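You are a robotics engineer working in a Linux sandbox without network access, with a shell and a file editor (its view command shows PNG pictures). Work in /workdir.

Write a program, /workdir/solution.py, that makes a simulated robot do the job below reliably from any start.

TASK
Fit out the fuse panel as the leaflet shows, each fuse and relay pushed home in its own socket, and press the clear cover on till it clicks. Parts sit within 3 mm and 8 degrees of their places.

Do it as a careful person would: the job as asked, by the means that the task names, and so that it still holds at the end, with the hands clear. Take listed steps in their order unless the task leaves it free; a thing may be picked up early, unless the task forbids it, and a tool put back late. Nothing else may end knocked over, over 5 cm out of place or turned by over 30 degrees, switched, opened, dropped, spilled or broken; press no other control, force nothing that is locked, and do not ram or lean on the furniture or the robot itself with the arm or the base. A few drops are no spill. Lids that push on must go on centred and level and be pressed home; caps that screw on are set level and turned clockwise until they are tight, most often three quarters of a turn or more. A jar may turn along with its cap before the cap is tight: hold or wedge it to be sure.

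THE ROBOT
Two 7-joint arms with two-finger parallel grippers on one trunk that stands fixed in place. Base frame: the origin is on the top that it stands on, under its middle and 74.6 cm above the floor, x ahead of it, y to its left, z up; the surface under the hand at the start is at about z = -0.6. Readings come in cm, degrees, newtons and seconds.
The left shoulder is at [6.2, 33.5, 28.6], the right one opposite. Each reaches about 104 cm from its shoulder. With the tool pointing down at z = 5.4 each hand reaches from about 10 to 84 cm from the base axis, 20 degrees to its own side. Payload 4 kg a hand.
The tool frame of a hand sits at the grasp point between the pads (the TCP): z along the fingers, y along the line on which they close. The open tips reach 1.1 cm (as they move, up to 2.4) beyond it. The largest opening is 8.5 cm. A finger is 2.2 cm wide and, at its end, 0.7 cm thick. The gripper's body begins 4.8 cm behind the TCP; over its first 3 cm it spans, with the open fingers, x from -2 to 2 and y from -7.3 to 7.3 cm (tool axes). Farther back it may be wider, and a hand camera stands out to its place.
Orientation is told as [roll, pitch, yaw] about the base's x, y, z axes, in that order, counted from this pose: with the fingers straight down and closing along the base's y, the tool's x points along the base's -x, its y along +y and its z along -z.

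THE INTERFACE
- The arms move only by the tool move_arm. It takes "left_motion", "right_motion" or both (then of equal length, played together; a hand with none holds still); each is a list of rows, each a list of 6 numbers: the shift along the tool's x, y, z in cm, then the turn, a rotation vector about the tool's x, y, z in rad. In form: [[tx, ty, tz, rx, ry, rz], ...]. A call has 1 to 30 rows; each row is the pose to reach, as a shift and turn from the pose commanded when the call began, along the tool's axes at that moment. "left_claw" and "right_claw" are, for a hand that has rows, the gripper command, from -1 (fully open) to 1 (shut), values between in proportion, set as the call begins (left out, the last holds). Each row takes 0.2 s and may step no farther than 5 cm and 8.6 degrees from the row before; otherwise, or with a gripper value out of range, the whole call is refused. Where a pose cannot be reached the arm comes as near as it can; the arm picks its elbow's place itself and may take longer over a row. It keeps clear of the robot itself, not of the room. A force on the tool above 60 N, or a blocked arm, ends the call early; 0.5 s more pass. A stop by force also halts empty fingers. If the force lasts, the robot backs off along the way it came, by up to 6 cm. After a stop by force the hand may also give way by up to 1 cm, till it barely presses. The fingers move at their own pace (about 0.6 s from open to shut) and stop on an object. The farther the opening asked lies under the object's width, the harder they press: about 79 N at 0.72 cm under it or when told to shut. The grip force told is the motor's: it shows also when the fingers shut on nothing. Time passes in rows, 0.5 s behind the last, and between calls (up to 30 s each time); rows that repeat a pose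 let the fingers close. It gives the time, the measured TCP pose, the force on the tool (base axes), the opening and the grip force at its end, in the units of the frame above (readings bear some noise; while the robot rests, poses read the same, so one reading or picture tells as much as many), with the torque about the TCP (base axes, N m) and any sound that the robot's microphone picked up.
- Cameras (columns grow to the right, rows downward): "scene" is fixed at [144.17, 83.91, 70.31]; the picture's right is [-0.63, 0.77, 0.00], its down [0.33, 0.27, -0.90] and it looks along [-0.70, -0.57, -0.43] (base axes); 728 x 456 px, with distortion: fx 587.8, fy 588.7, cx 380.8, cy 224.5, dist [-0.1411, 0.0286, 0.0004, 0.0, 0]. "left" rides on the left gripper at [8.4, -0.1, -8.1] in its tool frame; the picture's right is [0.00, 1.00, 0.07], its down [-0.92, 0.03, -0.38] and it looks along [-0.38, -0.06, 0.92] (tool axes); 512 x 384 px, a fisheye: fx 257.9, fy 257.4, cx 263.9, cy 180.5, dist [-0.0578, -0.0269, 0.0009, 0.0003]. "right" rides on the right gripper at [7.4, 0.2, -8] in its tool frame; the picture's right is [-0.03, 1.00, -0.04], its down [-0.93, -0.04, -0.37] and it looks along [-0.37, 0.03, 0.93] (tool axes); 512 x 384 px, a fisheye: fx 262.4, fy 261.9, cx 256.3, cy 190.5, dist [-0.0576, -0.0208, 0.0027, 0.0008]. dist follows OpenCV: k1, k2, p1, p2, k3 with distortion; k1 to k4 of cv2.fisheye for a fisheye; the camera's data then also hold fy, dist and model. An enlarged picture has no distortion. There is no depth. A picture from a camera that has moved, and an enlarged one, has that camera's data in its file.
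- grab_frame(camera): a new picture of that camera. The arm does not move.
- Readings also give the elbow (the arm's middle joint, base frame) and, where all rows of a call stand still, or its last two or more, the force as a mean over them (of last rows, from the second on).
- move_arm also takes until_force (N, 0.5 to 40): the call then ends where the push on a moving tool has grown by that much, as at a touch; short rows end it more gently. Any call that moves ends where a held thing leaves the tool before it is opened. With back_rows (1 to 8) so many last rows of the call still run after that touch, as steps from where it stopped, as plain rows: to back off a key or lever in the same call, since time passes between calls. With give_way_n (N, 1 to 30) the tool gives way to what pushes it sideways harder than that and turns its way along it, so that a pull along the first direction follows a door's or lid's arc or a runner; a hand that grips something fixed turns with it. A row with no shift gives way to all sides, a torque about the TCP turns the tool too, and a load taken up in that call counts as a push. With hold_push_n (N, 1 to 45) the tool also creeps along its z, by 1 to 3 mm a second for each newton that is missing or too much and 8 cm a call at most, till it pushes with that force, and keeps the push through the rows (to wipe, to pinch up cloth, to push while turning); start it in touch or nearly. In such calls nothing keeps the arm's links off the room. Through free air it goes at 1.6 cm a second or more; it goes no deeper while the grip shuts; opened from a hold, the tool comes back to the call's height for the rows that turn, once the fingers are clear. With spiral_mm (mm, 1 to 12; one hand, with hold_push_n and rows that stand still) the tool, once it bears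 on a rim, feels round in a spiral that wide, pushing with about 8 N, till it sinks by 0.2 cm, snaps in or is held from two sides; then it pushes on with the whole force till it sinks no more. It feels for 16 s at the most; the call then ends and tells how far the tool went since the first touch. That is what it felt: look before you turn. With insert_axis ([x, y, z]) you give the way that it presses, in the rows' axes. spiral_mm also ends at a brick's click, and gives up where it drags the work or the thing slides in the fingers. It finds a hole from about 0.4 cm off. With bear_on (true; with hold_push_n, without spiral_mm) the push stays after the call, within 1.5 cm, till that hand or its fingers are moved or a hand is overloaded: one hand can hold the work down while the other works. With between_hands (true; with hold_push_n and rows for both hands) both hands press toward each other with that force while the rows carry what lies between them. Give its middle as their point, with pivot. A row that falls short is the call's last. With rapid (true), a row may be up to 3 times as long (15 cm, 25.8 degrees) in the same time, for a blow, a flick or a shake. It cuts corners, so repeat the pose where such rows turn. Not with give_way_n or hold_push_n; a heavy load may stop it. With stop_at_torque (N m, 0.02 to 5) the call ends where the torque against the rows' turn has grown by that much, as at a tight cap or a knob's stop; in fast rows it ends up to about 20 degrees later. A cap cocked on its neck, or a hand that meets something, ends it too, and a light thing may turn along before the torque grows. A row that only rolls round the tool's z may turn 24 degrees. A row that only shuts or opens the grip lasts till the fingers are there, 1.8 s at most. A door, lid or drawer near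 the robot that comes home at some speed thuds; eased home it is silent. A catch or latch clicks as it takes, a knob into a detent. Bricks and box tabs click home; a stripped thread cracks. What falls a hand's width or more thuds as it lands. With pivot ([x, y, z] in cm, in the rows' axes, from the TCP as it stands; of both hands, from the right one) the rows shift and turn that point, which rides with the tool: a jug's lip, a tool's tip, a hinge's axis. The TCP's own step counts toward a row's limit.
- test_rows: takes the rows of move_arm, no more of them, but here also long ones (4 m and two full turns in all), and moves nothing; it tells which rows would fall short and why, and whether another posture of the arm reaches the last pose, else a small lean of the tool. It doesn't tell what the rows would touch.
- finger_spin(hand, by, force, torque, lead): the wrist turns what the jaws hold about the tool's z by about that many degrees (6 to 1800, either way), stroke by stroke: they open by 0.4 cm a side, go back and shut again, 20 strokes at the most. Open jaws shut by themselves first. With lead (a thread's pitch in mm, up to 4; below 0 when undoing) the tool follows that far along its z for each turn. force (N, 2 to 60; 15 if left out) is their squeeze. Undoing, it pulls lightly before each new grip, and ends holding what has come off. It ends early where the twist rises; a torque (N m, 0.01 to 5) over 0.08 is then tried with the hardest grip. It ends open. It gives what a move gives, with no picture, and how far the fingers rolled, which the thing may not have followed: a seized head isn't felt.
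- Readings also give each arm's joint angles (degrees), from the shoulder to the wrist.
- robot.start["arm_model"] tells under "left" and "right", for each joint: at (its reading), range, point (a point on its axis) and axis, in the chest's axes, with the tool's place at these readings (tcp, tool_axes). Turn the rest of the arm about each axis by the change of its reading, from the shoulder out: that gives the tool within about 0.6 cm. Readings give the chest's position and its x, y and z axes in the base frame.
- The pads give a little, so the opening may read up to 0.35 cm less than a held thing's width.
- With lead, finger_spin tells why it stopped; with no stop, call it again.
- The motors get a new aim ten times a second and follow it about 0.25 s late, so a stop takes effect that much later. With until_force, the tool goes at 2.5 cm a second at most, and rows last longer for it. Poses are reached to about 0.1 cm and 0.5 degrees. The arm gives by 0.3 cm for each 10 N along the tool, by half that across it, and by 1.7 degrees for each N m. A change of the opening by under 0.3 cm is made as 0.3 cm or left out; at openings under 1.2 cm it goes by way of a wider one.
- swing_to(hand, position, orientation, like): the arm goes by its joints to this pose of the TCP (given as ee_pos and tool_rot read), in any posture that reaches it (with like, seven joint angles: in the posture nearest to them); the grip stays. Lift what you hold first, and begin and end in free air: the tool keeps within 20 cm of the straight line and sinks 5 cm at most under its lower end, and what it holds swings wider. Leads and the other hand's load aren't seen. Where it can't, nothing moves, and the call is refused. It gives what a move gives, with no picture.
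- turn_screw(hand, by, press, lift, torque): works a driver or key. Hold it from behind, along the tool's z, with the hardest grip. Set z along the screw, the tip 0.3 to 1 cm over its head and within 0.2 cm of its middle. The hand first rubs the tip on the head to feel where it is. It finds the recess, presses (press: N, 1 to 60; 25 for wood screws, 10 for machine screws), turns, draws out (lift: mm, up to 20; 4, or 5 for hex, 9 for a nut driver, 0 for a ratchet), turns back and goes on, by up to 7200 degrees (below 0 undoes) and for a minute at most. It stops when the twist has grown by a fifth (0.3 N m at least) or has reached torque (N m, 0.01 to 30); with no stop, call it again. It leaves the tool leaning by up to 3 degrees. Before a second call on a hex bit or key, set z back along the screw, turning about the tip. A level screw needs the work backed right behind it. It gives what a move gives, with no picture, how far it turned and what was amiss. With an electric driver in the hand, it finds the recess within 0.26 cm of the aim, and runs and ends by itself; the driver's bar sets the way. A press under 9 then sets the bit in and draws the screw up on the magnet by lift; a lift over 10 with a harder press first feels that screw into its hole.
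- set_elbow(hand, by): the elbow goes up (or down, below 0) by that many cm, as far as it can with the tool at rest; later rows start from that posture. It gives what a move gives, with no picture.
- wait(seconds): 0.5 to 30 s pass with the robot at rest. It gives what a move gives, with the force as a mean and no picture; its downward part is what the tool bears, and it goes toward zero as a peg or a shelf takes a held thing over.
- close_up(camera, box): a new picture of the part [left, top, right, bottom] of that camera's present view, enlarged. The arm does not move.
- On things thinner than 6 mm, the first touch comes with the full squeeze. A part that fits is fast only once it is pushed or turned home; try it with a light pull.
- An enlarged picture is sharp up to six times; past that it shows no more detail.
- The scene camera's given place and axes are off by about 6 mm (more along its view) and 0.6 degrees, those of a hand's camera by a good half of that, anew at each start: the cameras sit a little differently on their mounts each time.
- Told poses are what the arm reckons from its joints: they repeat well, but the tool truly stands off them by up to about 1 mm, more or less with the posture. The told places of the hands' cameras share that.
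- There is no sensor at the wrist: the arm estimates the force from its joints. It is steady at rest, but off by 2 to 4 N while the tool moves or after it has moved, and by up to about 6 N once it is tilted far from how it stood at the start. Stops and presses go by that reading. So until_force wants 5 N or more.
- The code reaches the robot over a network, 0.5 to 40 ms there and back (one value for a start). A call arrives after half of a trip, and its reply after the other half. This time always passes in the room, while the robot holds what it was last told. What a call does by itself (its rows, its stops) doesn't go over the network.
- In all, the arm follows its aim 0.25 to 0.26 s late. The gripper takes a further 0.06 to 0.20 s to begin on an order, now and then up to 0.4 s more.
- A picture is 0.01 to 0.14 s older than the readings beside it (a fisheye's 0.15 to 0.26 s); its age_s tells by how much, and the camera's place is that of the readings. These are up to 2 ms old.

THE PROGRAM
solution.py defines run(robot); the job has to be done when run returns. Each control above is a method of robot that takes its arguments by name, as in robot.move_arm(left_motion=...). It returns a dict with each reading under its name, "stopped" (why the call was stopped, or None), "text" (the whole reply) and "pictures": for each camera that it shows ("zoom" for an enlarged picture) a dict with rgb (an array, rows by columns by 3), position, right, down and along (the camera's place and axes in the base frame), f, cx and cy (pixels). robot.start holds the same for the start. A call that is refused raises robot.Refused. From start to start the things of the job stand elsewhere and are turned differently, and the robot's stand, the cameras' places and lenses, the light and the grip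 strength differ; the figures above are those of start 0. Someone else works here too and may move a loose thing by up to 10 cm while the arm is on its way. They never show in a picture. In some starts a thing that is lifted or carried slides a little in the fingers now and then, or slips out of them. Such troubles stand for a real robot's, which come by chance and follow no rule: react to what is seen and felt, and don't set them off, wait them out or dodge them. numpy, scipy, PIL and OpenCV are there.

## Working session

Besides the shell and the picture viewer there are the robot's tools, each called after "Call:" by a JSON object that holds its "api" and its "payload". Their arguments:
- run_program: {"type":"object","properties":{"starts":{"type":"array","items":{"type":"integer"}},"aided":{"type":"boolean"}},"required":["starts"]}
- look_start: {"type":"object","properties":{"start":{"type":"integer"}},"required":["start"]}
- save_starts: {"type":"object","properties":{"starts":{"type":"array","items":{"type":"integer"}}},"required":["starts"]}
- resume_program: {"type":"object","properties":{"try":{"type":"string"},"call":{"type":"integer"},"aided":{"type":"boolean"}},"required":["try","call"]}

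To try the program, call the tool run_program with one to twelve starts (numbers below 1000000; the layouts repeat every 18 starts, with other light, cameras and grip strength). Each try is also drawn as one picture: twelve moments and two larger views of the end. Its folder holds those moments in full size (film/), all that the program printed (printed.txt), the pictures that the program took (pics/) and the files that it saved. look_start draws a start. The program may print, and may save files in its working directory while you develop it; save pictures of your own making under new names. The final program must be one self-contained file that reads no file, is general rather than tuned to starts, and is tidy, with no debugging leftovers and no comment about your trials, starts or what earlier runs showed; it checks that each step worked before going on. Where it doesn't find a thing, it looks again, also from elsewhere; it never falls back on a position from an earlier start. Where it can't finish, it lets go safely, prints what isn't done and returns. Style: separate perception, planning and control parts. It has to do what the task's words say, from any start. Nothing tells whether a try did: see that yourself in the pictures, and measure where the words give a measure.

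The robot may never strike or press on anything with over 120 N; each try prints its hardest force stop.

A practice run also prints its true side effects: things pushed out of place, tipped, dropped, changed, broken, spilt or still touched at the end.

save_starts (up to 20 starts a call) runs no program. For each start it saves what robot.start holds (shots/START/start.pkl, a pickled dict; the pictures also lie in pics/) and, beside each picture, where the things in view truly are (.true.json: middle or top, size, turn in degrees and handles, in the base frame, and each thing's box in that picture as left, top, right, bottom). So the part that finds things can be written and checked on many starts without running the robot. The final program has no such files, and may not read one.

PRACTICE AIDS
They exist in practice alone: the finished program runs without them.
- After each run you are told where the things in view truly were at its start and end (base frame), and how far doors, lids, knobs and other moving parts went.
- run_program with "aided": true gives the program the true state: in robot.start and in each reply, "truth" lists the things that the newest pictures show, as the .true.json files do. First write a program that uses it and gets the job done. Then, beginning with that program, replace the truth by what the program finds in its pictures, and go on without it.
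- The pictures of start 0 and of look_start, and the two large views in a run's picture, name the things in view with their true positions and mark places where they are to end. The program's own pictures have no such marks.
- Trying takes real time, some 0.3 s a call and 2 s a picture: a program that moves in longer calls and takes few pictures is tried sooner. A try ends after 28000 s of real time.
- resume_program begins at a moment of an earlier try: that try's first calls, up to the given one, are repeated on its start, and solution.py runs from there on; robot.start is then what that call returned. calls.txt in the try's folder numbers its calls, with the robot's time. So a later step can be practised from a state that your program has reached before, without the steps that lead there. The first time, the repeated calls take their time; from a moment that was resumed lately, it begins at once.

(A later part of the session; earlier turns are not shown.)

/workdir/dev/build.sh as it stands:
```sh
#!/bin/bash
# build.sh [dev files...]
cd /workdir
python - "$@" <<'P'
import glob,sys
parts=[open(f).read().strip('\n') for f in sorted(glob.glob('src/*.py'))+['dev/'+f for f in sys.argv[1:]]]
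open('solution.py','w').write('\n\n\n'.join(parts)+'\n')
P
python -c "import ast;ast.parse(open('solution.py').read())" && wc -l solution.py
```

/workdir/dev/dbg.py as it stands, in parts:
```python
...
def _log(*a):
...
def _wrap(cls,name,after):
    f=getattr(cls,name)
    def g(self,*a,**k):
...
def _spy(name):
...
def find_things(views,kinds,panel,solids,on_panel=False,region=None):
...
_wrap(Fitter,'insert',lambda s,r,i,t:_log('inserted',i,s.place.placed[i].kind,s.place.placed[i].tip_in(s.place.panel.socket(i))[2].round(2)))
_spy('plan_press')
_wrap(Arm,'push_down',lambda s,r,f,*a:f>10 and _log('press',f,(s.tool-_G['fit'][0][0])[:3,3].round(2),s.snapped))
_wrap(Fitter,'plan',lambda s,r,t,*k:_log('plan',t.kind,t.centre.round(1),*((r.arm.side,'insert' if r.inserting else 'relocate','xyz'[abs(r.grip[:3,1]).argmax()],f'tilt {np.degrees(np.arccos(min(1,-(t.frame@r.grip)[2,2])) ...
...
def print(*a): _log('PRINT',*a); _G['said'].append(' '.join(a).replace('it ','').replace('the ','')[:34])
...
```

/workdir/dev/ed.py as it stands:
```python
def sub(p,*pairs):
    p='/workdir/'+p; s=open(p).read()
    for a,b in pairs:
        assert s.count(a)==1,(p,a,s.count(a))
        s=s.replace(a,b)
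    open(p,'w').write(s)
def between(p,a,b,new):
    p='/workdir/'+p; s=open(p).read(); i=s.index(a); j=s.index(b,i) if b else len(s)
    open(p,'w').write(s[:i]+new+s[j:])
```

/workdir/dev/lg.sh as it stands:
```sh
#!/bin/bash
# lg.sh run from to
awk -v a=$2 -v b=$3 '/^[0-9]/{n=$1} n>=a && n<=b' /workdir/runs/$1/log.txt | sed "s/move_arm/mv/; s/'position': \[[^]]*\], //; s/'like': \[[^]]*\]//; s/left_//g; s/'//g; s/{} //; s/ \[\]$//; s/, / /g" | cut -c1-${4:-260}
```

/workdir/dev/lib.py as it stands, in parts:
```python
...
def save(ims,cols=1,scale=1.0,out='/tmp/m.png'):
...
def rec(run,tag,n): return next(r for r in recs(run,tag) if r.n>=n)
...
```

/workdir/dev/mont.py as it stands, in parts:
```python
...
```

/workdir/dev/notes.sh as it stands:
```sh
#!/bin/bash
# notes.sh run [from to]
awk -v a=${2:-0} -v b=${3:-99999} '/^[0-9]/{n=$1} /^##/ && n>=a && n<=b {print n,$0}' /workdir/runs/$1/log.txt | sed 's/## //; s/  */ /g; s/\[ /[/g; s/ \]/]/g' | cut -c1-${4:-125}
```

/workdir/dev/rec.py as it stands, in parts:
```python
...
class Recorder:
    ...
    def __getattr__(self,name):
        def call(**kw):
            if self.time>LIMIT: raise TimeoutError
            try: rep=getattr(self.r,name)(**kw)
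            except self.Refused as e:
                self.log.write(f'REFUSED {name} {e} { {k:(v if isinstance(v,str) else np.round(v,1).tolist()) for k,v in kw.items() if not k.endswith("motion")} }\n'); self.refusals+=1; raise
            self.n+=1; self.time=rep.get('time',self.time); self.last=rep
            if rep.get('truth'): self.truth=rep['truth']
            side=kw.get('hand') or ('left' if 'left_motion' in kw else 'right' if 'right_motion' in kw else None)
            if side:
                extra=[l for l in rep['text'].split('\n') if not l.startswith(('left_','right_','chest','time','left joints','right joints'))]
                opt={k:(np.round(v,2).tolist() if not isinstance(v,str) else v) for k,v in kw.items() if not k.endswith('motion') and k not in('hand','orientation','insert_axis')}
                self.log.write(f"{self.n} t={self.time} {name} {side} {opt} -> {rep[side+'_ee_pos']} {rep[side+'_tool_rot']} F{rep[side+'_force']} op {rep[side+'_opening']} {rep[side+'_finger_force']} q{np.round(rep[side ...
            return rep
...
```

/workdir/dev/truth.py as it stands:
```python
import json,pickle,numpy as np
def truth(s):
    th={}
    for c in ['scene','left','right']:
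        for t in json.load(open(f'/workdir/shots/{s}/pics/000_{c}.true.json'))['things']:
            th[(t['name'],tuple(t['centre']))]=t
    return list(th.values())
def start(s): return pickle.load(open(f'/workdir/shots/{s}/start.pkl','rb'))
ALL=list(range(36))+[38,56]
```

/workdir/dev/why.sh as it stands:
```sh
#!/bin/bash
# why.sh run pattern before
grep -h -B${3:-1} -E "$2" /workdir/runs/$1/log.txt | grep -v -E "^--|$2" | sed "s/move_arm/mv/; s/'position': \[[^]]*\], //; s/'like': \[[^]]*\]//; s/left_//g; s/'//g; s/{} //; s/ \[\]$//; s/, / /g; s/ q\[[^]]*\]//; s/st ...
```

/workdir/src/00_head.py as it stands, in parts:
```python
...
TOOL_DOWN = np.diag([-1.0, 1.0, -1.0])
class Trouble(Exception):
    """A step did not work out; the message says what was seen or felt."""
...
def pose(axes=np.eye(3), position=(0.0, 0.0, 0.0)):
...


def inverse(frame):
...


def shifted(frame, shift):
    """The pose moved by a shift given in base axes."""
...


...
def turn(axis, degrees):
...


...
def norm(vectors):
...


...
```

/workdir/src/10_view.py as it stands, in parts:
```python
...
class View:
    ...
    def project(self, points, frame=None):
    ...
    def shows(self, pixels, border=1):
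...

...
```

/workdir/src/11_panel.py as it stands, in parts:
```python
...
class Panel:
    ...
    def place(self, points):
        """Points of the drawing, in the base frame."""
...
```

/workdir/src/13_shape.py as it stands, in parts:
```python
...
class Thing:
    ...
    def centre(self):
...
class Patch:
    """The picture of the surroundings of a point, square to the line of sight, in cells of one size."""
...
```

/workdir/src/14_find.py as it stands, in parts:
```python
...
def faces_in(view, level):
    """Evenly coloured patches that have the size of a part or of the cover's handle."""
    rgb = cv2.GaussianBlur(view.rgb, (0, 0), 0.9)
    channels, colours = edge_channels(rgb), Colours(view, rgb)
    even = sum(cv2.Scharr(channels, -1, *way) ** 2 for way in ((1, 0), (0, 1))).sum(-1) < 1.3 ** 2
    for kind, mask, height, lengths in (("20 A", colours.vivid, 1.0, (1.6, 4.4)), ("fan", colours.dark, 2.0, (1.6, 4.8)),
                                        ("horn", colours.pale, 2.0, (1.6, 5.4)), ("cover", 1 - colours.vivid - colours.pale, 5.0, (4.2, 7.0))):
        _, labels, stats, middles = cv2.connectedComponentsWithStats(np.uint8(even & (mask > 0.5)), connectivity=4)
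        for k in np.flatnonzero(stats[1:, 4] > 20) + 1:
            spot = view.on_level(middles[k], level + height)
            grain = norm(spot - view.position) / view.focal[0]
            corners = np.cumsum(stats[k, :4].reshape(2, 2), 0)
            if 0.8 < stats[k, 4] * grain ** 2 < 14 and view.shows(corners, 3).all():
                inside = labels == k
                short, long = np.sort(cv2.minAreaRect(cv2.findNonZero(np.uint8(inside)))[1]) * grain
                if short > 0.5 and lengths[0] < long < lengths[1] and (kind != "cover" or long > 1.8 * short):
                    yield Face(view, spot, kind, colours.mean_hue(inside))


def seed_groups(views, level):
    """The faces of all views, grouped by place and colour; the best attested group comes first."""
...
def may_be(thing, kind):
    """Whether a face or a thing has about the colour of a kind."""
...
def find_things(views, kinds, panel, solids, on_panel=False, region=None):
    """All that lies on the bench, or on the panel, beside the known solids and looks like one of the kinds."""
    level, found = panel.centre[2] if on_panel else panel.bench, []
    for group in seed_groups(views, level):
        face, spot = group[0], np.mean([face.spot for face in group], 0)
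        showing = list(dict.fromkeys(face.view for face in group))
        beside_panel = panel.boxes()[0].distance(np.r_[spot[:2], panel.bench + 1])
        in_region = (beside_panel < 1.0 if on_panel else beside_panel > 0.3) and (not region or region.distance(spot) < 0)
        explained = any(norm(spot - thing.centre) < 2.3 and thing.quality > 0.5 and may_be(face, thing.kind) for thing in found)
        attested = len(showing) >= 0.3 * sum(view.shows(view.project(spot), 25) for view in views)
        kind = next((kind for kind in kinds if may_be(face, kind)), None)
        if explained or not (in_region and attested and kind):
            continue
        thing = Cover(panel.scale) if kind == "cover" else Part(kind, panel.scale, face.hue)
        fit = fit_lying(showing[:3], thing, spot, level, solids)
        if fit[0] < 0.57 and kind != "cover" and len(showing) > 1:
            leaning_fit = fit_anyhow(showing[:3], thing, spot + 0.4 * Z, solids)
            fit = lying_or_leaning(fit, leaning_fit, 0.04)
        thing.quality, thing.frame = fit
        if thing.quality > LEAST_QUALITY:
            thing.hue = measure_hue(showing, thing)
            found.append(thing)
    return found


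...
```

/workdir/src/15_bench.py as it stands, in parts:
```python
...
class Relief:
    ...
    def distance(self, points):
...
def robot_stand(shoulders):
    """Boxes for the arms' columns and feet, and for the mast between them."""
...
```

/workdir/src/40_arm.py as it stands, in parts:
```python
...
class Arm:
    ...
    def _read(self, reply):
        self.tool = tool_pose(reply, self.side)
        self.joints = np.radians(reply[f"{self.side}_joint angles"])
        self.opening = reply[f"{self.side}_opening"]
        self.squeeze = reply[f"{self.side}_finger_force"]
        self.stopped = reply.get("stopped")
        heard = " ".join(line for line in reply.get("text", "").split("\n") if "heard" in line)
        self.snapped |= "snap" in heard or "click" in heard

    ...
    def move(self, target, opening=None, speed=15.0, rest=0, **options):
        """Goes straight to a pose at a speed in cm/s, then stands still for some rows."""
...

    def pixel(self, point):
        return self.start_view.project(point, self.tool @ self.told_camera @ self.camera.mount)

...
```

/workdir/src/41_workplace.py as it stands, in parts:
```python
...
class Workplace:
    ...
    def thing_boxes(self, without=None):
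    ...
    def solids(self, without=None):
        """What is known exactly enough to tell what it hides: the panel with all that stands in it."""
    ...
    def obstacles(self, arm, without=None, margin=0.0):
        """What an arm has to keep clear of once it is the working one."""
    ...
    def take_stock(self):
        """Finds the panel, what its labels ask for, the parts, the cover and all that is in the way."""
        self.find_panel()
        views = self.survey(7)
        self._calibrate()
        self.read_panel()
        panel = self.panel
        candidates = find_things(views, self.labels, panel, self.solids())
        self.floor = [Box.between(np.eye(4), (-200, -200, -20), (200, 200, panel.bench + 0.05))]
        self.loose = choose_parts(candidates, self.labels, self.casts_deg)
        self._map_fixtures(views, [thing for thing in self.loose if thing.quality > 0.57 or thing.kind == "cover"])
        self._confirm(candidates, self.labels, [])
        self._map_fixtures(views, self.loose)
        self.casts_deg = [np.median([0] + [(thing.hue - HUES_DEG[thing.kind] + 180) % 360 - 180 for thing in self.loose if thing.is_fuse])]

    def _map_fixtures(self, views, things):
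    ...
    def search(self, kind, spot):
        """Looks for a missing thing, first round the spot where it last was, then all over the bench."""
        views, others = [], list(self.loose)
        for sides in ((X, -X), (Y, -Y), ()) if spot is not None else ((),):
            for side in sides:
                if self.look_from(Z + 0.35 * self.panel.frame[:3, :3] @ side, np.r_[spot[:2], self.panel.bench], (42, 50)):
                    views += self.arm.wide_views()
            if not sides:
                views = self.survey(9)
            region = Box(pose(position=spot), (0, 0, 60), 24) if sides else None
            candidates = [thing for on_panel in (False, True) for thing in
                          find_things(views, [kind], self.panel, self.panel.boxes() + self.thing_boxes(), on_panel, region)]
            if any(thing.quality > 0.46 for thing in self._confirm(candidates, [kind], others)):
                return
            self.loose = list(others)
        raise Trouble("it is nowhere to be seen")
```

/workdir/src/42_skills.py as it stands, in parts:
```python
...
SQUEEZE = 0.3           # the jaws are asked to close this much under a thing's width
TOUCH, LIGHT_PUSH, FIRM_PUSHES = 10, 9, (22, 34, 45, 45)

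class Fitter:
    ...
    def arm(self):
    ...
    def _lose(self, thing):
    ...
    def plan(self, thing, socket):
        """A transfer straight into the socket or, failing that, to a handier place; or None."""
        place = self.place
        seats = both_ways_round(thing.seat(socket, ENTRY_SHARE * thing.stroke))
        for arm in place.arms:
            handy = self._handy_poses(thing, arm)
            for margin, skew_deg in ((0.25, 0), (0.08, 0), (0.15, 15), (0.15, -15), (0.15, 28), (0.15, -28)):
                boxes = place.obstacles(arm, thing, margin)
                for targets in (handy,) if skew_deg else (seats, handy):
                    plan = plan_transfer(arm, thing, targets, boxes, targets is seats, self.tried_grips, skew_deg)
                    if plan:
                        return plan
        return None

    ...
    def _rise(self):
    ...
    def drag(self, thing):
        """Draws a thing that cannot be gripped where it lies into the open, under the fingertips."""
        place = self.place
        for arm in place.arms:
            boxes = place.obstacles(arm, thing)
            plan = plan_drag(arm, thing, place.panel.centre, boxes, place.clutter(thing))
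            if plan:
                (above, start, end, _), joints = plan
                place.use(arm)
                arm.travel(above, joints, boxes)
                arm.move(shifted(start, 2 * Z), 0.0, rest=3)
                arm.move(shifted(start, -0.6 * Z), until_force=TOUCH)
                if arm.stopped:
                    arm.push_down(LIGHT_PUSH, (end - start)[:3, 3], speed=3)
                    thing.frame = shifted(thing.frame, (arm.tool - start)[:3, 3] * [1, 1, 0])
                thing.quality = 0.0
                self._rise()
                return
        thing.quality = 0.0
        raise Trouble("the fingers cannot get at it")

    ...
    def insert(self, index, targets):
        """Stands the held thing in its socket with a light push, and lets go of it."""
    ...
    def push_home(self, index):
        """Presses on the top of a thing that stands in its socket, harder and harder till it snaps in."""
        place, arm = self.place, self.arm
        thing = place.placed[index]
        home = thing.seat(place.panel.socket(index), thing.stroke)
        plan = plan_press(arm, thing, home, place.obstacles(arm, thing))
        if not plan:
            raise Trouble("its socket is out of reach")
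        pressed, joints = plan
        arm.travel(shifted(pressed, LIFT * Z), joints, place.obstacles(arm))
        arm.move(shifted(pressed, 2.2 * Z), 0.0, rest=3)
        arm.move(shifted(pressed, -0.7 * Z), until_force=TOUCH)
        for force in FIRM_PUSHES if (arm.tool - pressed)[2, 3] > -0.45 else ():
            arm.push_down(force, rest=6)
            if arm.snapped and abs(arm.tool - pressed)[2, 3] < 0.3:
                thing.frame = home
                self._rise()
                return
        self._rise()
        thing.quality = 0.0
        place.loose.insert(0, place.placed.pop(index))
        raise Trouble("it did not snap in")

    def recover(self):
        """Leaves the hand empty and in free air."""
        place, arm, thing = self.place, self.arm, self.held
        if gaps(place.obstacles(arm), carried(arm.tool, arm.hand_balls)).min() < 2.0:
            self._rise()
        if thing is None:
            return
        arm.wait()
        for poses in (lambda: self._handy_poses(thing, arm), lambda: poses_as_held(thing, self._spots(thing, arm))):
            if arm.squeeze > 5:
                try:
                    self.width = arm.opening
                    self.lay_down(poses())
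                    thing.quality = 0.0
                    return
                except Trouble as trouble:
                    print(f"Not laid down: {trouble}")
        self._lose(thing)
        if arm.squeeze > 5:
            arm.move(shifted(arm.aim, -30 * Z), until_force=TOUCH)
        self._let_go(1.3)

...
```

```bash
cd /workdir && for s in 15 9 3 20; do echo "== $s"; dev/notes.sh 016_start$s | grep -E "press|inserted|PRINT|NONE|right" | cut -c1-70 | head -34 | tr '\n' '|'; echo; done; dev/why.sh 016_start3 "slipped" 2 260; grep -h "above\|60 N" runs/016_start3/log.txt | cut -c1-330
```

```text
== 15
128 inserted 2 30 A -0.89|132 press 22 [0.18 -0.06 0.42] False|133 press 34 [0.33 -0.07 -0.1] True|149 inserted 1 20 A -0.88|153 press 22 [0.31 -0.08 0.41] False|154 press 34 [0.35 -0.11 0.39] False|155 press 45 [0.39 -0.14 0.38] False|156 press 45 [0.38 -0.15 0.37] False|157 PRINT 20 A: it did not snap in|167 plan 20 A [55.5 2.5 4.] NONE|182 plan 20 A [55.5 2.5 4.] right relocate y tilt 45 skew 0 cost 15|217 PRINT 20 A: it lies a little differently|225 PRINT 20 A: the fingers did not close on it|263 inserted 1 20 A -0.75|268 press 22 [0.2 -0.03 0.58] False|269 press 34 [0.28 -0.02 0.57] False|270 press 45 [0.28 -0.02 0.55] False|271 press 45 [0.28 -0.02 0.55] False|272 PRINT 20 A: it did not snap in|279 plan 20 A [55.5 2.5 4.1] NONE|294 plan 20 A [55.5 2.5 4.1] NONE|309 plan 20 A [55.5 2.5 4.1] NONE|324 plan 20 A [55.5 2.5 4.1] NONE|339 plan 20 A [55.5 2.5 4.1] NONE|345 PRINT FAILED 20 A|345 plan fan [78.4 -30.6 0.3] NONE|359 plan fan [78.4 -30.7 0.3] NONE|372 plan fan [78.5 -30.7 0.3] NONE|375 PRINT TIMEOUT|
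== 9
127 inserted 0 50 A -0.85|131 press 22 [0.1 0.02 0.45] False|132 press 34 [0.17 0.07 0.17] False|133 press 45 [0.11 0.13 -0.07] True|167 inserted 14 horn -0.7|171 press 22 [0.03 -0. 0.47] False|172 press 34 [0.03 0.04 0.04] True|189 inserted 1 20 A -1.0|193 press 22 [0.06 -0.07 0.44] False|194 press 34 [-0.02 -0.1 -0.07] True|228 inserted 2 30 A -0.76|232 press 22 [0.2 -0.1 0.36] False|233 press 34 [0.11 -0.09 -0.1] True|252 inserted 16 cover -0.58|256 press 22 [0.06 -0.02 -0.13] False|257 press 34 [0.02 0.01 -0.23] True|258 PRINT cover True|
== 3
105 inserted 2 30 A -0.96|110 press 22 [0.15 -0.03 -0.01] True|111 plan fan [73.4 -25.7 0.3] right relocate z tilt 0 skew 0 cost 17|160 inserted 13 fan -0.63|165 press 22 [-0.04 -0.06 0.01] True|175 PRINT 50 A: it has slipped out of the fingers|213 inserted 0 50 A -0.92|217 press 22 [0.1 -0.13 0.43] False|218 press 34 [0.21 -0.13 -0.01] True|249 inserted 3 60 A -0.99|253 press 22 [0.12 -0.1 -0.] True|272 inserted 16 cover -0.58|276 press 22 [0.04 -0.01 -0.09] False|277 press 34 [0.01 0.03 -0.2] True|278 PRINT cover True|
== 20
118 inserted 0 50 A -0.85|123 press 22 [0.11 0.04 0.5] False|124 press 34 [0.3 0.11 -0.03] True|141 inserted 14 horn -0.61|145 press 22 [0.05 -0.07 0.51] False|146 press 34 [-0. -0.11 -0.03] True|162 inserted 12 pump -0.52|166 press 22 [0.09 0.12 0.49] False|167 press 34 [0.03 0.05 -0.02] True|200 inserted 4 40 A -0.36|204 press 22 [0.19 0.07 0.52] False|205 press 34 [0.22 0.09 0.5] False|206 press 45 [0.24 0.07 0.49] False|207 press 45 [0.25 0.07 0.49] False|208 PRINT 40 A: it did not snap in|238 PRINT 40 A: it lies a little differently|257 inserted 4 40 A -0.84|261 press 22 [0.17 0.08 0.51] False|262 press 34 [0.16 0.05 0.22] False|263 press 45 [0.16 0.07 -0.05] True|282 inserted 16 cover -0.59|286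 press 22 [0.06 0.06 -0.07] False|287 press 34 [-0.01 0.08 -0.22] True|288 PRINT cover True|
## hand 50 A q0.87 dtip[-0.03 -0.01 -0.02] rot[ 0.  -0.2 -0. ] vs fifty d[0.06 0.01 0.1 ] tilt 90/90
175 t=369.5 swing_to left -> [21.41 -9.82 10.84] [-0.1 0.0 -60.3] F[1.0 0.8 0.3] op 2.55 0.1 [stopped : the held thing left the tool; the commanded pose is now the measured one]
218 t=465.2 move_arm left {'hold_push_n': 34} -> [53.88, 5.6, 6.85] [-0.4, 0.3, 90.6] F[-0.2, 1.1, 1.7] op 0.0 17.3 q[19, 48, -19, 82, 18, 52, 47] ['heard: snap', 'stops so far: 1, the hardest at 60 N', 'stopped in row 3 (left hand): the force on the tool passed its limit at 60 N (the readings are from after the stop); the comma
219 t=466.7 move_arm left {} -> [53.93, 5.57, 15.83] [-0.4, 0.3, 90.6] F[0.6, -0.3, -2.0] op 0.0 17.5 q[18, 42, -21, 76, 15, 64, 49] ['stops so far: 1, the hardest at 60 N']
220 t=471.6 swing_to left {'position': [45.62, -13.49, 12.81], 'like': [41.07, 51.22, -18.82, 62.31, 15.63, 68.8, 84.92]} -> [45.56, -13.55, 12.75] [0.3, -0.1, 36.2] F[0.9, 1.3, -0.4] op 0.0 17.6 q[40, 52, -21, 62, 17, 69, 84] ['stops so far: 1, the hardest at 60 N']
221 t=473.1 move_arm left {'left_claw': 0.04} -> [45.63, -13.47, 8.82] [0.1, -0.1, 36.1] F[1.0, 0.9, 0.0] op 4.07 0.1 q[41, 54, -19, 65, 17, 64, 84] ['stops so far: 1, the hardest at 60 N']
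223 t=474.1 move_arm left {} -> [45.5, -13.68, 5.32] [0.2, -0.2, 36.1] F[0.6, 0.5, -0.3] op 4.07 0.1 q[41, 57, -18, 66, 18, 60, 83] ['stops so far: 1, the hardest at 60 N']
224 t=475.9 move_arm left {'until_force': 10} -> [45.54, -13.62, 1.73] [0.1, -0.1, 36.1] F[1.4, 1.1, 1.4] op 4.07 0.0 q[41, 60, -18, 67, 19, 56, 83] ['stops so far: 1, the hardest at 60 N']
225 t=477.1 move_arm left {'left_claw': 0.41} -> [45.53, -13.64, 1.75] [0.1, -0.1, 36.6] F[1.9, 1.2, 1.5] op 2.79 17.0 q[42, 59, -18, 67, 18, 56, 82] ['stops so far: 1, the hardest at 60 N']
226 t=479.0 move_arm left {} -> [45.51, -13.58, 10.78] [0.1, -0.1, 36.6] F[1.0, 0.5, -1.2] op 2.79 17.8 q[41, 53, -19, 64, 17, 66, 83] ['stops so far: 1, the hardest at 60 N']
228 t=481.3 swing_to left {'position': [58.59, 1.95, 12.52], 'like': [27.02, 49.32, -9.99, 65.29, 11.1, 64.83, 69.79]} -> [58.56, 1.85, 12.49] [-2.2, -2.0, 71.9] F[0.5, 0.0, -1.3] op 2.79 18.1 q[26, 49, -11, 65, 12, 65, 69] ['stops so far: 1, the hardest at 60 N']
229 t=482.6 swing_to left {'position': [62.75, 11.01, 10.82], 'like': [21.18, 50.61, 0.0, 64.89, 0.18, 64.57, 68.76]} -> [62.72, 11.0, 10.76] [0.0, -0.2, 90.3] F[1.3, 0.3, -0.8] op 2.79 17.3 q[21, 51, 0, 65, 0, 65, 68] ['stops so far: 1, the hardest at 60 N']
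230 t=484.4 move_arm left {} -> [62.8, 11.0, 4.32] [0.0, -0.2, 90.1] F[0.8, 0.4, -1.1] op 2.79 17.7 q[21, 55, 0, 68, 1, 57, 68] ['stops so far: 1, the hardest at 60 N']
231 t=485.9 move_arm left {'until_force': 10} -> [62.76, 11.05, 1.87] [0.0, -0.2, 90.1] F[1.0, 0.6, -0.1] op 2.79 17.5 q[21, 57, 0, 68, 1, 54, 68] ['stops so far: 1, the hardest at 60 N']
232 t=486.8 move_arm left {'left_claw': 0.04} -> [62.76, 11.05, 1.86] [0.0, -0.2, 90.1] F[0.9, 0.7, 0.0] op 4.11 0.0 q[21, 57, 0, 68, 1, 54, 68] ['stops so far: 1, the hardest at 60 N']
233 t=488.3 move_arm left {} -> [62.78, 11.06, 10.92] [0.0, -0.2, 90.1] F[1.2, 0.5, -1.2] op 4.11 0.1 q[21, 51, -1, 65, 1, 65, 68] ['stops so far: 1, the hardest at 60 N']
234 t=492.6 swing_to left {'position': [62.74, 17.87, 10.13], 'like': [-8.96, 56.73, 0.0, 78.2, -54.5, 68.36, 131.24]} -> [62.81, 17.89, 10.25] [-0.1, 50.0, 89.9] F[0.6, -1.6, -1.0] op 4.11 0.2 q[-10, 56, -3, 78, -52, 67, 129] ['stops so far: 1, the hardest at 60 N']
235 t=494.2 move_arm left {'left_claw': 0.04} -> [62.78, 17.82, 6.14] [-0.1, 50.0, 89.9] F[0.8, -1.1, 0.3] op 4.11 0.0 q[-10, 60, -3, 78, -53, 65, 133] ['stops so far: 1, the hardest at 60 N']
237 t=495.1 move_arm left {} -> [62.82, 15.22, 3.83] [0.0, 50.1, 90.2] F[0.3, -1.2, -0.7] op 4.11 0.0 q[-8, 63, -4, 78, -55, 61, 134] ['stops so far: 1, the hardest at 60 N']
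238 t=497.0 move_arm left {'until_force': 10} -> [62.77, 12.52, 1.59] [0.0, 50.1, 90.2] F[1.1, -0.7, 0.6] op 4.11 0.0 q[-7, 65, -6, 79, -56, 58, 135] ['stops so far: 1, the hardest at 60 N']
239 t=498.3 move_arm left {'left_claw': 0.41} -> [62.79, 12.55, 1.68] [0.0, 50.1, 90.2] F[0.8, -1.6, -0.5] op 2.79 17.6 q[-7, 65, -6, 79, -56, 58, 134] ['stops so far: 1, the hardest at 60 N']
240 t=500.2 move_arm left {} -> [62.8, 12.56, 10.7] [0.0, 50.1, 90.2] F[1.0, -1.7, -1.7] op 2.79 17.9 q[-6, 55, -4, 80, -54, 63, 127] ['stops so far: 1, the hardest at 60 N']
242 t=503.8 swing_to left {'position': [63.32, 12.05, 21.53], 'like': [24.95, 31.21, 6.42, 85.68, -2.73, 42.22, 94.57]} -> [63.3, 12.03, 21.61] [-21.1, -2.4, 67.6] F[0.7, -0.4, -0.7] op 2.79 18.0 q[25, 31, 7, 86, -3, 42, 95] ['stops so far: 1, the hardest at 60 N']
243 t=508.9 swing_to left {'position': [42.92, 5.68, 14.62], 'like': [58.0, 25.82, -0.0, 127.68, 85.63, 33.31, 43.97]} -> [42.94, 5.72, 14.65] [0.0, -39.8, 0.5] F[1.7, 0.4, -1.8] op 2.79 17.6 q[57, 26, -1, 128, 85, 33, 44] ['stops so far: 1, the hardest at 60 N']
244 t=510.2 move_arm left {} -> [42.94, 5.65, 9.78] [-0.1, -39.8, 0.5] F[1.3, -1.5, -0.3] op 2.79 18.4 q[58, 34, 0, 130, 100, 34, 27] ['stops so far: 1, the hardest at 60 N']
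246 t=512.1 move_arm left {'until_force': 10} -> [42.99, 5.61, 6.45] [0.0, -39.8, 0.5] F[-0.4, 0.0, -0.8] op 2.79 17.8 q[56, 39, -2, 130, 109, 36, 17] ['stops so far: 1, the hardest at 60 N']
247 t=529.6 move_arm left {'hold_push_n': 9, 'spiral_mm': 4} -> [42.98, 5.7, 5.14] [-0.9, -41.2, -0.3] F[0.6, -1.8, 5.2] op 2.79 17.7 q[54, 42, -5, 132, 116, 41, 9] ['the left tool went since the first touch: [0.05, 0.14, -0.59]', 'stops so far: 1, the hardest at 60 N']
248 t=531.4 move_arm left {'left_claw': 0.25} -> [42.98, 5.7, 5.14] [-0.9, -41.3, -0.3] F[-0.8, -1.3, -1.3] op 3.19 0.0 q[54, 43, -5, 132, 116, 42, 9] ['stops so far: 1, the hardest at 60 N']
249 t=532.9 move_arm left {} -> [42.9, 5.7, 13.77] [-0.2, -40.3, -0.8] F[0.3, 0.0, -2.7] op 3.23 0.1 q[56, 27, -2, 129, 92, 34, 39] ['stops so far: 1, the hardest at 60 N']
250 t=537.4 swing_to left {'position': [45.03, 5.66, 15.86], 'like': [18.42, 33.96, -25.74, 92.63, 16.71, 57.29, 40.18]} -> [45.07, 5.64, 15.91] [-0.1, 0.0, 90.4] F[0.6, 0.9, -0.6] op 3.23 0.0 q[19, 34, -24, 93, 16, 57, 41] ['stops so far: 1, the hardest at 60 N']
251 t=539.1 move_arm left {'left_claw': 1.0} -> [45.09, 5.65, 9.12] [-0.1, 0.0, 90.4] F[0.5, 0.1, 0.0] op 0.0 17.1 q[21, 39, -22, 97, 19, 47, 38] ['stops so far: 1, the hardest at 60 N']
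252 t=540.9 move_arm left {'until_force': 10} -> [45.08, 5.59, 7.23] [0.0, 0.0, 90.4] F[0.5, -0.7, 2.0] op 0.0 17.2 q[21, 41, -21, 98, 20, 45, 38] ['stops so far: 1, the hardest at 60 N', "stopped in row 1 (left hand): the force on the tool changed by as much as was asked; the commanded pose now lies on the row's line, as far al
253 t=542.8 move_arm left {'hold_push_n': 22} -> [45.15, 5.56, 6.86] [-0.2, 0.1, 90.4] F[-3.3, 3.1, 22.2] op 0.0 13.0 q[22, 42, -21, 98, 20, 44, 38] ['heard: snap', 'stops so far: 1, the hardest at 60 N']
254 t=544.4 move_arm left {} -> [45.07, 5.63, 14.81] [-0.1, 0.1, 90.4] F[0.9, 0.9, -2.1] op 0.0 17.3 q[20, 34, -24, 94, 16, 55, 41] ['stops so far: 1, the hardest at 60 N']
255 t=548.3 swing_to left {'position': [78.32, 20.76, 16.63], 'like': [4.01, 62.51, 0.0, 29.9, -13.02, 80.0, 60.33]} -> [78.34, 20.75, 16.59] [0.1, 14.8, 117.1] F[0.7, -0.6, 0.4] op 0.0 17.4 q[4, 63, -1, 29, -12, 81, 60] ['stops so far: 1, the hardest at 60 N']
256 t=549.8 move_arm left {'left_claw': 0.38} -> [78.34, 20.74, 12.7] [0.1, 14.9, 117.0] F[1.1, -0.5, -0.4] op 2.6 0.0 q[4, 64, -1, 34, -12, 75, 61] ['stops so far: 1, the hardest at 60 N']
259 t=550.8 move_arm left {} -> [78.8, 19.89, 9.27] [0.2, 14.8, 117.0] F[0.8, 0.5, 2.2] op 2.6 0.0 q[4, 67, -2, 34, -12, 72, 61] ['stops so far: 1, the hardest at 60 N']
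260 t=552.7 move_arm left {'until_force': 10} -> [79.23, 19.1, 5.89] [0.1, 14.8, 117.0] F[0.3, 0.4, 1.2] op 2.6 0.1 q[5, 70, -2, 34, -12, 69, 61] ['stops so far: 1, the hardest at 60 N']
261 t=553.6 move_arm left {'left_claw': 0.76} -> [79.22, 19.08, 5.88] [0.2, 14.8, 117.0] F[0.1, 0.3, 1.2] op 1.36 19.0 q[5, 70, -2, 34, -12, 69, 61] ['stops so far: 1, the hardest at 60 N']
262 t=555.5 move_arm left {} -> [79.17, 19.13, 14.93] [0.1, 14.8, 117.0] F[0.5, -0.9, -2.8] op 1.36 20.0 q[5, 66, -2, 25, -11, 81, 58] ['stops so far: 1, the hardest at 60 N']
265 t=560.8 swing_to left {'position': [46.85, 1.28, 17.89], 'like': [32.93, 43.68, -0.0, 67.32, -8.05, 82.05, 148.66]} -> [46.89, 1.26, 17.94] [0.4, 15.1, 0.8] F[1.3, 1.5, -1.1] op 1.36 20.0 q[31, 44, -3, 67, -6, 82, 147] ['stops so far: 1, the hardest at 60 N']
266 t=562.1 move_arm left {} -> [46.9, 1.25, 12.79] [0.5, 15.2, 0.4] F[0.9, -0.3, -1.1] op 1.36 19.9 q[31, 47, -4, 71, -6, 75, 148] ['stops so far: 1, the hardest at 60 N']
269 t=564.0 move_arm left {'until_force': 10} -> [46.93, 1.27, 9.48] [-0.2, 15.4, 0.2] F[0.8, -0.3, -0.2] op 1.36 19.7 q[30, 49, -4, 73, -6, 70, 149] ['stops so far: 1, the hardest at 60 N']
270 t=581.7 move_arm left {'hold_push_n': 9, 'spiral_mm': 4} -> [46.75, 1.29, 8.53] [-0.6, 14.4, 0.3] F[10.5, -4.7, 5.4] op 1.36 19.6 q[29, 49, -7, 75, -4, 67, 147] ['the left tool went since the first touch: [-0.2, 0.1, 0.06]', 'stops so far: 1, the hardest at 60 N']
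271 t=583.0 move_arm left {'left_claw': 0.59} -> [46.74, 1.29, 8.5] [-0.7, 14.4, 0.3] F[1.1, 0.0, -0.9] op 1.67 0.1 q[29, 49, -7, 75, -4, 67, 147] ['stops so far: 1, the hardest at 60 N']
272 t=584.5 move_arm left {} -> [46.24, 1.55, 16.89] [0.0, 15.3, 0.0] F[0.6, 1.8, -1.8] op 1.67 0.1 q[28, 44, -8, 70, -3, 79, 146] ['stops so far: 1, the hardest at 60 N']
273 t=586.8 swing_to left {'position': [46.51, 1.26, 18.6], 'like': [37.96, 33.72, -0.0, 82.83, 0.03, 63.49, 141.63]} -> [46.49, 1.17, 18.55] [-0.2, -0.1, 0.5] F[0.1, 0.6, -1.6] op 1.67 0.0 q[38, 34, 1, 83, -1, 63, 142] ['stops so far: 1, the hardest at 60 N']
274 t=588.5 move_arm left {'left_claw': 1.0} -> [46.52, 1.3, 11.75] [-0.2, 0.0, 0.4] F[0.9, 0.7, -0.6] op 0.0 18.2 q[39, 38, 2, 88, -1, 53, 143] ['stops so far: 1, the hardest at 60 N']
275 t=590.4 move_arm left {'until_force': 10} -> [46.52, 1.25, 9.53] [-0.2, 0.0, 0.4] F[0.0, 1.0, 1.0] op 0.0 18.3 q[38, 40, 1, 90, -1, 50, 142] ['stops so far: 1, the hardest at 60 N', "stopped in row 1 (left hand): the force on the tool changed by as much as was asked; the commanded pose now lies on the row's line, as far alon
276 t=592.3 move_arm left {'hold_push_n': 22} -> [46.55, 1.25, 9.51] [-0.3, -0.1, 0.4] F[-4.4, 4.3, 21.5] op 0.0 13.0 q[38, 40, 1, 90, -1, 50, 142] ['stops so far: 1, the hardest at 60 N']
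277 t=594.2 move_arm left {'hold_push_n': 34} -> [46.52, 1.29, 9.4] [-0.2, -0.1, 0.4] F[-8.5, 7.4, 32.8] op 0.0 13.4 q[38, 40, 1, 90, -1, 50, 142] ['heard: snap', 'stops so far: 1, the hardest at 60 N']
278 t=595.8 move_arm left {} -> [46.51, 1.28, 16.6] [-0.2, -0.1, 0.5] F[0.9, 0.7, -0.2] op 0.0 18.7 q[37, 35, -1, 85, 0, 60, 141] ['stops so far: 1, the hardest at 60 N']
279 t=598.6 swing_to left {'position': [48.64, 40.9, 32.35], 'like': [36.0, 21.78, 53.84, 86.11, -4.01, 77.77, 137.32]} -> [48.6, 40.95, 32.32] [7.9, -11.0, 57.9] F[0.4, 0.7, -0.4] op 0.0 18.3 q[33, 21, 49, 86, -2, 78, 136] ['stops so far: 1, the hardest at 60 N']
280 t=601.9 swing_to left {'position': [22.0, 60.0, 42.0], 'like': [34.61, 8.75, 108.38, 87.32, -8.32, 95.45, 133.24]} -> [22.01, 60.01, 41.91] [-0.1, 0.2, 120.0] F[0.7, 1.0, -1.1] op 0.0 18.2 q[35, 8, 109, 88, -8, 95, 133] ['stops so far: 1, the hardest at 60 N']
```

```bash
cd /workdir && sed -i "s/'left joints','right joints'/'left joints','right joints','stops so far'/" dev/rec.py && dev/lg.sh 016_start15 346 351 215 | sed 's/ q\[[^]]*\]//'
```

```text
346 t=923.0 swing_to left -> [51.35 39.44 38.15] [-16.3 2.1 169.3] F[0.6 -2.2 -1.3] op 0.0 44.8
347 t=925.5 swing_to left -> [21.97 60.01 41.95] [0.0 0.0 -150.2] F[0.2 -1.7 -0.1] op 0.0 44.9
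348 t=928.0 swing_to right -> [57.75 -52.94 44.69] [10.6 37.4 118.6] F[-1.0 0.8 0.0] op 4.2 0.1
349 t=930.3 swing_to right -> [83.62 -25.08 21.11] [19.4 31.8 174.1] F[0.6 -0.1 -0.7] op 4.2 0.2
350 t=931.6 swing_to right -> [78.76 -29.99 13.18] [30.5 16.3 -175.5] F[0.0 0.6 0.0] op 4.2 0.1
351 t=933.4 mv right {right_claw: 1.0} -> [78.71 -29.96 6.15] [30.4 16.3 -175.5] F[0.5 -0.4 -0.1] op 0.0 37.7
```

```bash
cd /workdir; grep -c "stops so far" dev/rec.py; dev/lg.sh 016_start15 352 354 330 | sed 's/ q\[[^]]*\]//'
```

```text
1
352 t=935.0 mv right {until_force: 10} -> [78.75 -30.0 3.95] [30.6 16.4 -175.5] F[-2.1 0.2 6.6] op 0.0 38.0
353 t=936.5 mv right -> [78.77 -30.03 12.44] [30.4 16.3 -175.5] F[1.1 -0.3 -0.7] op 0.0 37.7
354 t=937.8 swing_to right -> [81.04 -24.76 21.06] [17.4 25.7 168.8] F[-0.3 -0.7 -1.4] op 0.0 37.6
```

```bash
cd /workdir && dev/lg.sh 016_start15 150 156 150 | sed 's/ q\[[^]]*\]//' | grep -v "##"; sed -n '150,156p' runs/016_start15/calls.txt | cut -c1-110
```

```text
150 t=313.3 swing_to left -> [55.49 2.5 16.06] [0.0 -0.1 86.6] F[0.1 -2.5 -1.2] op 3.28 0.0
151 t=315.0 mv left {claw: 1.0} -> [55.51 2.59 9.23] [0.0 -0.1 87.1] F[0.0 -1.8 0.2] op 0.0 45.2
152 t=316.8 mv left {until_force: 10} -> [55.53 2.48 7.57] [-0.2 0.1 87.1] F[0.8 -1.8 -0.7] op 0.0 45.5 ["stopped in row
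153 t=318.7 mv left {hold_push_n: 22} -> [55.82 2.47 7.41] [-0.9 0.2 87.1] F[-2.4 3.1 23.1] op 0.0 45.3
154 t=320.6 mv left {hold_push_n: 34} -> [55.86 2.44 7.39] [-0.9 0.1 87.1] F[-5.8 5.3 34.6] op 0.0 46.0
155 t=322.6 mv left {hold_push_n: 45} -> [55.9 2.41 7.38] [-1.0 0.1 87.1] F[-8.7 6.8 45.2] op 0.0 46.0
156 t=324.5 mv left {hold_push_n: 45} -> [55.89 2.4 7.37] [-1.0 0.1 87.1] F[-8.7 6.8 45.2] op 0.0 45.6
150 313.3 s swing_to
151 315.0 s move_arm
152 316.8 s move_arm
153 318.7 s move_arm
154 320.6 s move_arm
155 322.6 s move_arm
156 324.5 s move_arm
```

```bash
cd /workdir && cat > dev/e7.py <<'E'
def run(robot):
    a=Arm.__new__(Arm); a.robot=robot; a.side='left'; a.snapped=False; a._read(robot.start); a.aim=a.tool
    goal=pose(turn(Z,86.9)@TOOL_DOWN,[55.51,2.55,7.0]); aim=a.aim
    for k in range(14):
        aside=((goal-a.tool)[:3,3]+0.02*np.array(rep['left_force'] if k else [0,0,0]))*[1,1,0]
        new=shifted(aim,0.6*aside-0.2*Z); step=inverse(aim)@new
        rep=robot.move_arm(left_motion=[np.r_[step[:3,3],0,0,0].tolist()]); a._read(rep); aim=new
        print(k,(aim-goal)[:3,3].round(2),(a.tool-goal)[:3,3].round(2),rep['left_force'],rep['stopped'],[l[:90] for l in rep['text'].split('\n') if not l.startswith(('left','right','chest','time'))])
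        if a.snapped or rep['left_force'][2]>46: break
    robot.move_arm(left_motion=[[0,0,-3,0,0,0]])
E
dev/build.sh e7.py
```

```text
2175 solution.py
```

Call:
{"api": "resume_program", "payload": {"try": "016_start15", "call": 152}}

```text
start 15: the program ran to its end; ended at 325 s after 11 calls; force stops 0; side effects: the hand isn't clear of panel fuse; picture: runs/017_start15/film.png
truly, at the start (base frame, cm): fifty amp blade fuse middle [24.7, -17.4, -0.5], turned -161.0 degrees; twenty amp blade fuse middle [16.2, -16.5, -0.5], turned 121.0 degrees; thirty amp blade fuse middle [39.1, -16.0, -0.5], turned -3.0 degrees; sixty amp blade fuse middle [32.1, -14.0, -0.5], turned -80.0 degrees; forty amp blade fuse middle [47.5, 14.6, -0.5], turned 156.0 degrees; twenty amp blade fuse middle [54.9, 10.5, -0.5], turned 44.0 degrees; thirty amp blade fuse middle [38.8, -0.9, 0.3], turned -3.0 degrees; forty amp blade fuse middle [25.7, -10.8, -0.5], turned 100.0 degrees; twenty amp blade fuse middle [33.1, 5.4, 1.3], turned 175.0 degrees; fifty amp blade fuse middle [24.4, 13.5, -0.5], turned -170.0 degrees; thirty amp blade fuse middle [14.6, 2.7, -0.5], turned -131.0 degrees; sixty amp blade fuse middle [47.9, 21.4, -0.5], turned -139.0 degrees; pump relay middle [49.0, -16.6, 0.3], turned 104.0 degrees; fan relay middle [78.4, -31.2, 0.3], turned -92.0 degrees; horn relay middle [63.2, 12.9, 0.3], turned 112.0 degrees; fan relay middle [67.8, -7.3, 0.3], turned 145.0 degrees
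truly, at the end (base frame, cm): fifty amp blade fuse middle [24.7, -17.4, -0.5], turned -161.0 degrees; twenty amp blade fuse middle [16.2, -16.5, -0.5], turned 121.0 degrees; thirty amp blade fuse middle [39.1, -16.0, -0.5], turned -3.0 degrees; sixty amp blade fuse middle [32.1, -14.0, -0.5], turned -80.0 degrees; forty amp blade fuse middle [47.5, 14.6, -0.5], turned 156.0 degrees; twenty amp blade fuse middle [54.9, 10.5, -0.5], turned 44.0 degrees; thirty amp blade fuse middle [52.6, 2.7, 2.9], turned -3.0 degrees; forty amp blade fuse middle [25.7, -10.8, -0.5], turned 100.0 degrees; twenty amp blade fuse middle [55.5, 2.5, 2.9], turned 177.0 degrees; fifty amp blade fuse middle [24.4, 13.5, -0.5], turned -170.0 degrees; thirty amp blade fuse middle [14.6, 2.7, -0.5], turned -131.0 degrees; sixty amp blade fuse middle [47.9, 21.4, -0.5], turned -139.0 degrees; pump relay middle [49.0, -16.6, 0.3], turned 104.0 degrees; fan relay middle [78.4, -31.2, 0.3], turned -92.0 degrees; horn relay middle [63.2, 12.9, 0.3], turned 112.0 degrees; fan relay middle [67.8, -7.3, 0.3], turned 145.0 degrees
0 [ 0.02 -0.01  0.34] [ 0.07 -0.03  0.54] [-0.3, -0.9, 2.8] None []
1 [-0.03 -0.    0.14] [-0.04  0.01  0.52] [0.3, -0.9, 5.3] None []
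2 [ 0.   -0.02 -0.06] [ 0.06 -0.02  0.55] [-0.4, 0.1, 8.8] None []
3 [-0.04 -0.01 -0.26] [ 0.07 -0.02  0.55] [-0.7, 0.1, 11.3] None []
4 [-0.09  0.   -0.46] [ 0.05 -0.03  0.54] [-0.6, 0.9, 14.2] None []
5 [-0.13  0.03 -0.66] [ 0.03 -0.03  0.48] [-1.0, 0.5, 16.4] None []
6 [-0.16  0.06 -0.86] [ 0.05 -0.03  0.48] [-1.2, 1.0, 18.6] None []
7 [-0.2   0.09 -1.06] [ 0.03 -0.02  0.39] [-0.9, 1.5, 20.1] None []
8 [-0.23  0.12 -1.26] [ 0.06 -0.03  0.21] [-1.7, 0.5, 21.1] None []
9 [-0.29  0.14 -1.46] [ 0.   -0.03  0.01] [-1.1, 0.9, 21.2] None ['heard: snap']
```

```bash
cd /workdir && cat runs/01[456]_*/log.txt | grep -o "\] \[['\"].*" | sed "s/[-0-9.]\+/N/g; s/'stops so far[^']*',\? \?//" | sort | uniq -c | sort -rn | cut -c1-250 | head -14
```

```text
   2044 ] []
    105 ] ['the left tool went since the first touch: [N, N, N]', ]
     72 ] ["stopped in row N (left hand): the force on the tool changed by as much as was asked; the commanded pose now lies on the row's line, as far along as the tool got"]
     59 ] ['heard: snap']
     52 ] ['the left tool went since the first touch: [N, N, N]']
     51 ] ['the left tool went since the first touch: [N, N, N]', 'stopped in row N (left hand): it sank and bears again, or is held from two sides; the commanded pose is now the measured one']
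     20 ] ['the left tool went since the first touch: [N, N, N]', 'heard: snap', 'stopped in row N (left hand): it sank and bears again, or is held from two sides; the commanded pose is now the measured one']
      3 ] ['stopped (left hand): the held thing left the tool; the commanded pose is now the measured one']
      3 ] ['heard: snap', ]
      2 ] ['heard: snap', 'stopped in row N (left hand): the force on the tool passed its limit at N N (the readings are from after the stop); the commanded pose is now the measured one']
      1 ] ['stopped in row N (left hand): the force on the tool passed its limit at N N (the readings are from after the stop); the commanded pose is now the measured one']
      1 ] ['heard: thud', 'stopped (left hand): the held thing left the tool; the commanded pose is now the measured one']
```

```bash
cd /workdir/dev && cat > e.py <<'E'
from ed import *
sub('src/40_arm.py',('''    def pixel(self, point):''','''    def press(self, goal, force):
        """Presses down towards a pose, step by step, till a snap is heard there or the force is reached; then eases off.

        The arm yields sideways under the load, and would tip what it presses on; each step makes up for that.
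        Tells how far above the goal the tool has stayed.
        """
        self.stopped = None
        for _ in range(20):
            miss = (goal - self.tool)[:3, 3]
            if self.stopped or self.force[2] > force or miss[2] > 0.45 or (self.snapped and miss[2] > -0.2 and self.force[2] > 12):
                break
            aim = shifted(self.aim, 0.7 * (miss + 0.02 * self.force) * [1, 1, 0] - 0.27 * Z)
            self.move(aim)
            self.aim = self.tool if self.stopped else aim
        height = (self.tool - goal)[2, 3]
        self.move(shifted(goal, height * Z), speed=8)
        return height

    def pixel(self, point):'''),
('''        self.stopped = reply.get("stopped")
''','''        self.force = np.array(reply[f"{self.side}_force"], float)
        self.stopped = reply.get("stopped")
'''))
sub('src/42_skills.py',('TOUCH, LIGHT_PUSH, FIRM_PUSHES = 10, 9, (22, 34, 45, 45)','TOUCH, LIGHT_PUSH, FIRM_PUSH = 10, 9, 48'),
('shifted(start, -0.6 * Z), until_force=TOUCH)','shifted(start, -1.4 * Z), until_force=TOUCH)'),
('''        for arm in place.arms:
            boxes = place.obstacles(arm, thing)
            plan = plan_drag''','''        for arm in place.arms if thing.centre[2] < place.panel.centre[2] else ():
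            boxes = place.obstacles(arm, thing)
            plan = plan_drag'''))
between('src/42_skills.py','        arm.move(shifted(pressed, -0.7 * Z), until_force=TOUCH)','    def recover','''        arm.move(shifted(pressed, 0.35 * Z), speed=4)
        height = arm.press(pressed, FIRM_PUSH)
        self._rise()
        if height < -0.45:
            self._lose(thing)
            raise Trouble("it does not stand in its socket")
        thing.frame = shifted(home, max(height, 0) * Z)
        if height > 0.3 or not arm.snapped:
            place.loose.insert(0, place.placed.pop(index))
            raise Trouble("it did not snap in")

''')
sub('dev/dbg.py',("_wrap(Arm,'push_down',lambda s,r,f,*a:f>10 and _log('press',f,(s.tool-_G['fit'][0][0])[:3,3].round(2),s.snapped))","_wrap(Arm,'_read',lambda s,r,*a:_G.update(F=_G.get('F',[])[-3:]+[s.force[2]]))\n_wrap(Arm,'press',lambda s,r,*a:_log('press',round(r,2),max(_G['F']),s.snapped))"),("_spy('plan_press')\n",""))
E
python e.py; cat > t43.py <<'E'
from lib import *
ims=[]
for run in ('015_start15','016_start15'):
    r=rec(run,'survey',0); p=r.panel; c=np.array([85.5,6,3.7])
    for g in seed_groups(r.views,p.bench):
        s=np.mean([f.spot for f in g],0)
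        if norm((s-c)[:2])<6: print(run,g[0].kind,s.round(1),len(g),sum(v.shows(v.project(s),25) for v in r.views))
    print([(t.centre.round(1),round(t.quality,2)) for t in find_things(r.views,['cover'],p,p.boxes())])
ims=[Patch(v,c,75,.2).rgb for v in r.views if v.shows(v.project(c),5)]
save(ims,6)
E
python t43.py
```

```text
015_start15 fan [90.4  4.5  1.2] 1 5
015_start15 fan [82.4  7.5  1.2] 1 3
[(array([-0.3, -1.4,  3.8]), np.float64(0.39))]
016_start15 fan [90.5  4.4  1.2] 1 5
016_start15 fan [82.4  7.7  1.2] 1 3
[(array([-0.3, -1.4,  3.8]), np.float64(0.41))]
```

View /tmp/m.png

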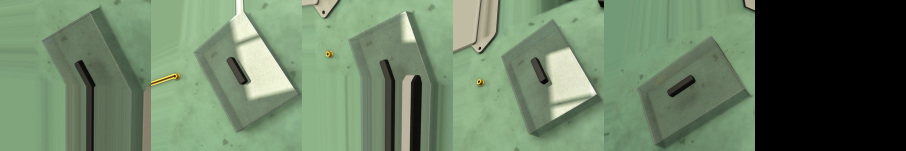

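```bash
cd /workdir/dev && cat > e.py <<'E'
from ed import *
sub('src/14_find.py',('''    for kind, mask, height, lengths in (("20 A", colours.vivid, 1.0, (1.6, 4.4)), ("fan", colours.dark, 2.0, (1.6, 4.8)),
                                        ("horn", colours.pale, 2.0, (1.6, 5.4)), ("cover", 1 - colours.vivid - colours.pale, 5.0, (4.2, 7.0))):
        _, labels, stats, middles = cv2.connectedComponentsWithStats(np.uint8(even & (mask > 0.5)), connectivity=4)
''','''    sorts = (("20 A", even * colours.vivid, 1.0, (1.6, 4.4)), ("fan", even * colours.dark, 2.0, (1.6, 4.8)),
             ("horn", even * colours.pale, 2.0, (1.6, 5.4)), ("cover", colours.dark, 4.7, (4.8, 7.5)),
             ("cover", even * (1 - colours.vivid - colours.pale), 5.0, (4.2, 7.0)))
    for kind, mask, height, lengths in sorts:
        _, labels, stats, middles = cv2.connectedComponentsWithStats(np.uint8(mask > 0.5), connectivity=4)
'''),
('''        explained = any(norm(spot - thing.centre) < 2.3 and thing.quality > 0.5 and may_be(face, thing.kind) for thing in found)
''','''        explained = any(norm(spot - thing.centre) < 2.3 and thing.quality > 0.5 and may_be(face, thing.kind) for thing in found)
        explained |= any(solid.distance(spot) < -1.5 for solid in solids)
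'''))
sub('src/41_workplace.py',('find_things(views, self.labels, panel, self.solids())','find_things(views, self.labels, panel, self.solids() + self.stand[:1])'),
('self.panel.boxes() + self.thing_boxes(), on_panel, region)','self.panel.boxes() + self.stand[:1] + self.thing_boxes(), on_panel, region)'),
('''        self._map_fixtures(views, self.loose)
''','''        if not any(thing.kind == "cover" for thing in self.loose):
            self.search("cover", None)
        self._map_fixtures(views, self.loose)
'''))
E
python e.py; cat > t43.py <<'E'
from lib import *
for f in sorted(_g.glob('/workdir/runs/015_*')):
    r=rec(f.split('/')[-1],'survey',0); p=r.panel
    print(r.run[9:],[(t.centre.round().tolist()[:2],round(float(t.quality),2)) for t in find_things(r.views,['cover'],p,p.boxes()+robot_stand([])[:1])],end='; ')
E
sed -i 's/_g.glob/__import__("glob").glob/' t43.py; python t43.py
```

```text
0 [([83.0, 8.0], 0.71), ([82.0, 8.0], 0.41)]; 1 [([37.0, 8.0], 0.64)]; 10 [([37.0, 15.0], 0.64), ([21.0, 42.0], 0.38)]; 14 [([79.0, 2.0], 0.65)]; 15 []; 16 [([89.0, 8.0], 0.73)]; 17 [([73.0, 19.0], 0.62)]; 20 [([45.0, 9.0], 0.62)]; 3 [([79.0, 19.0], 0.67), ([28.0, -32.0], 0.44), ([51.0, 52.0], 0.41)]; 5 [([23.0, 37.0], 0.69)]; 8 [([74.0, 26.0], 0.73)]; 9 [([10.0, 50.0], 0.68)]; 
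```

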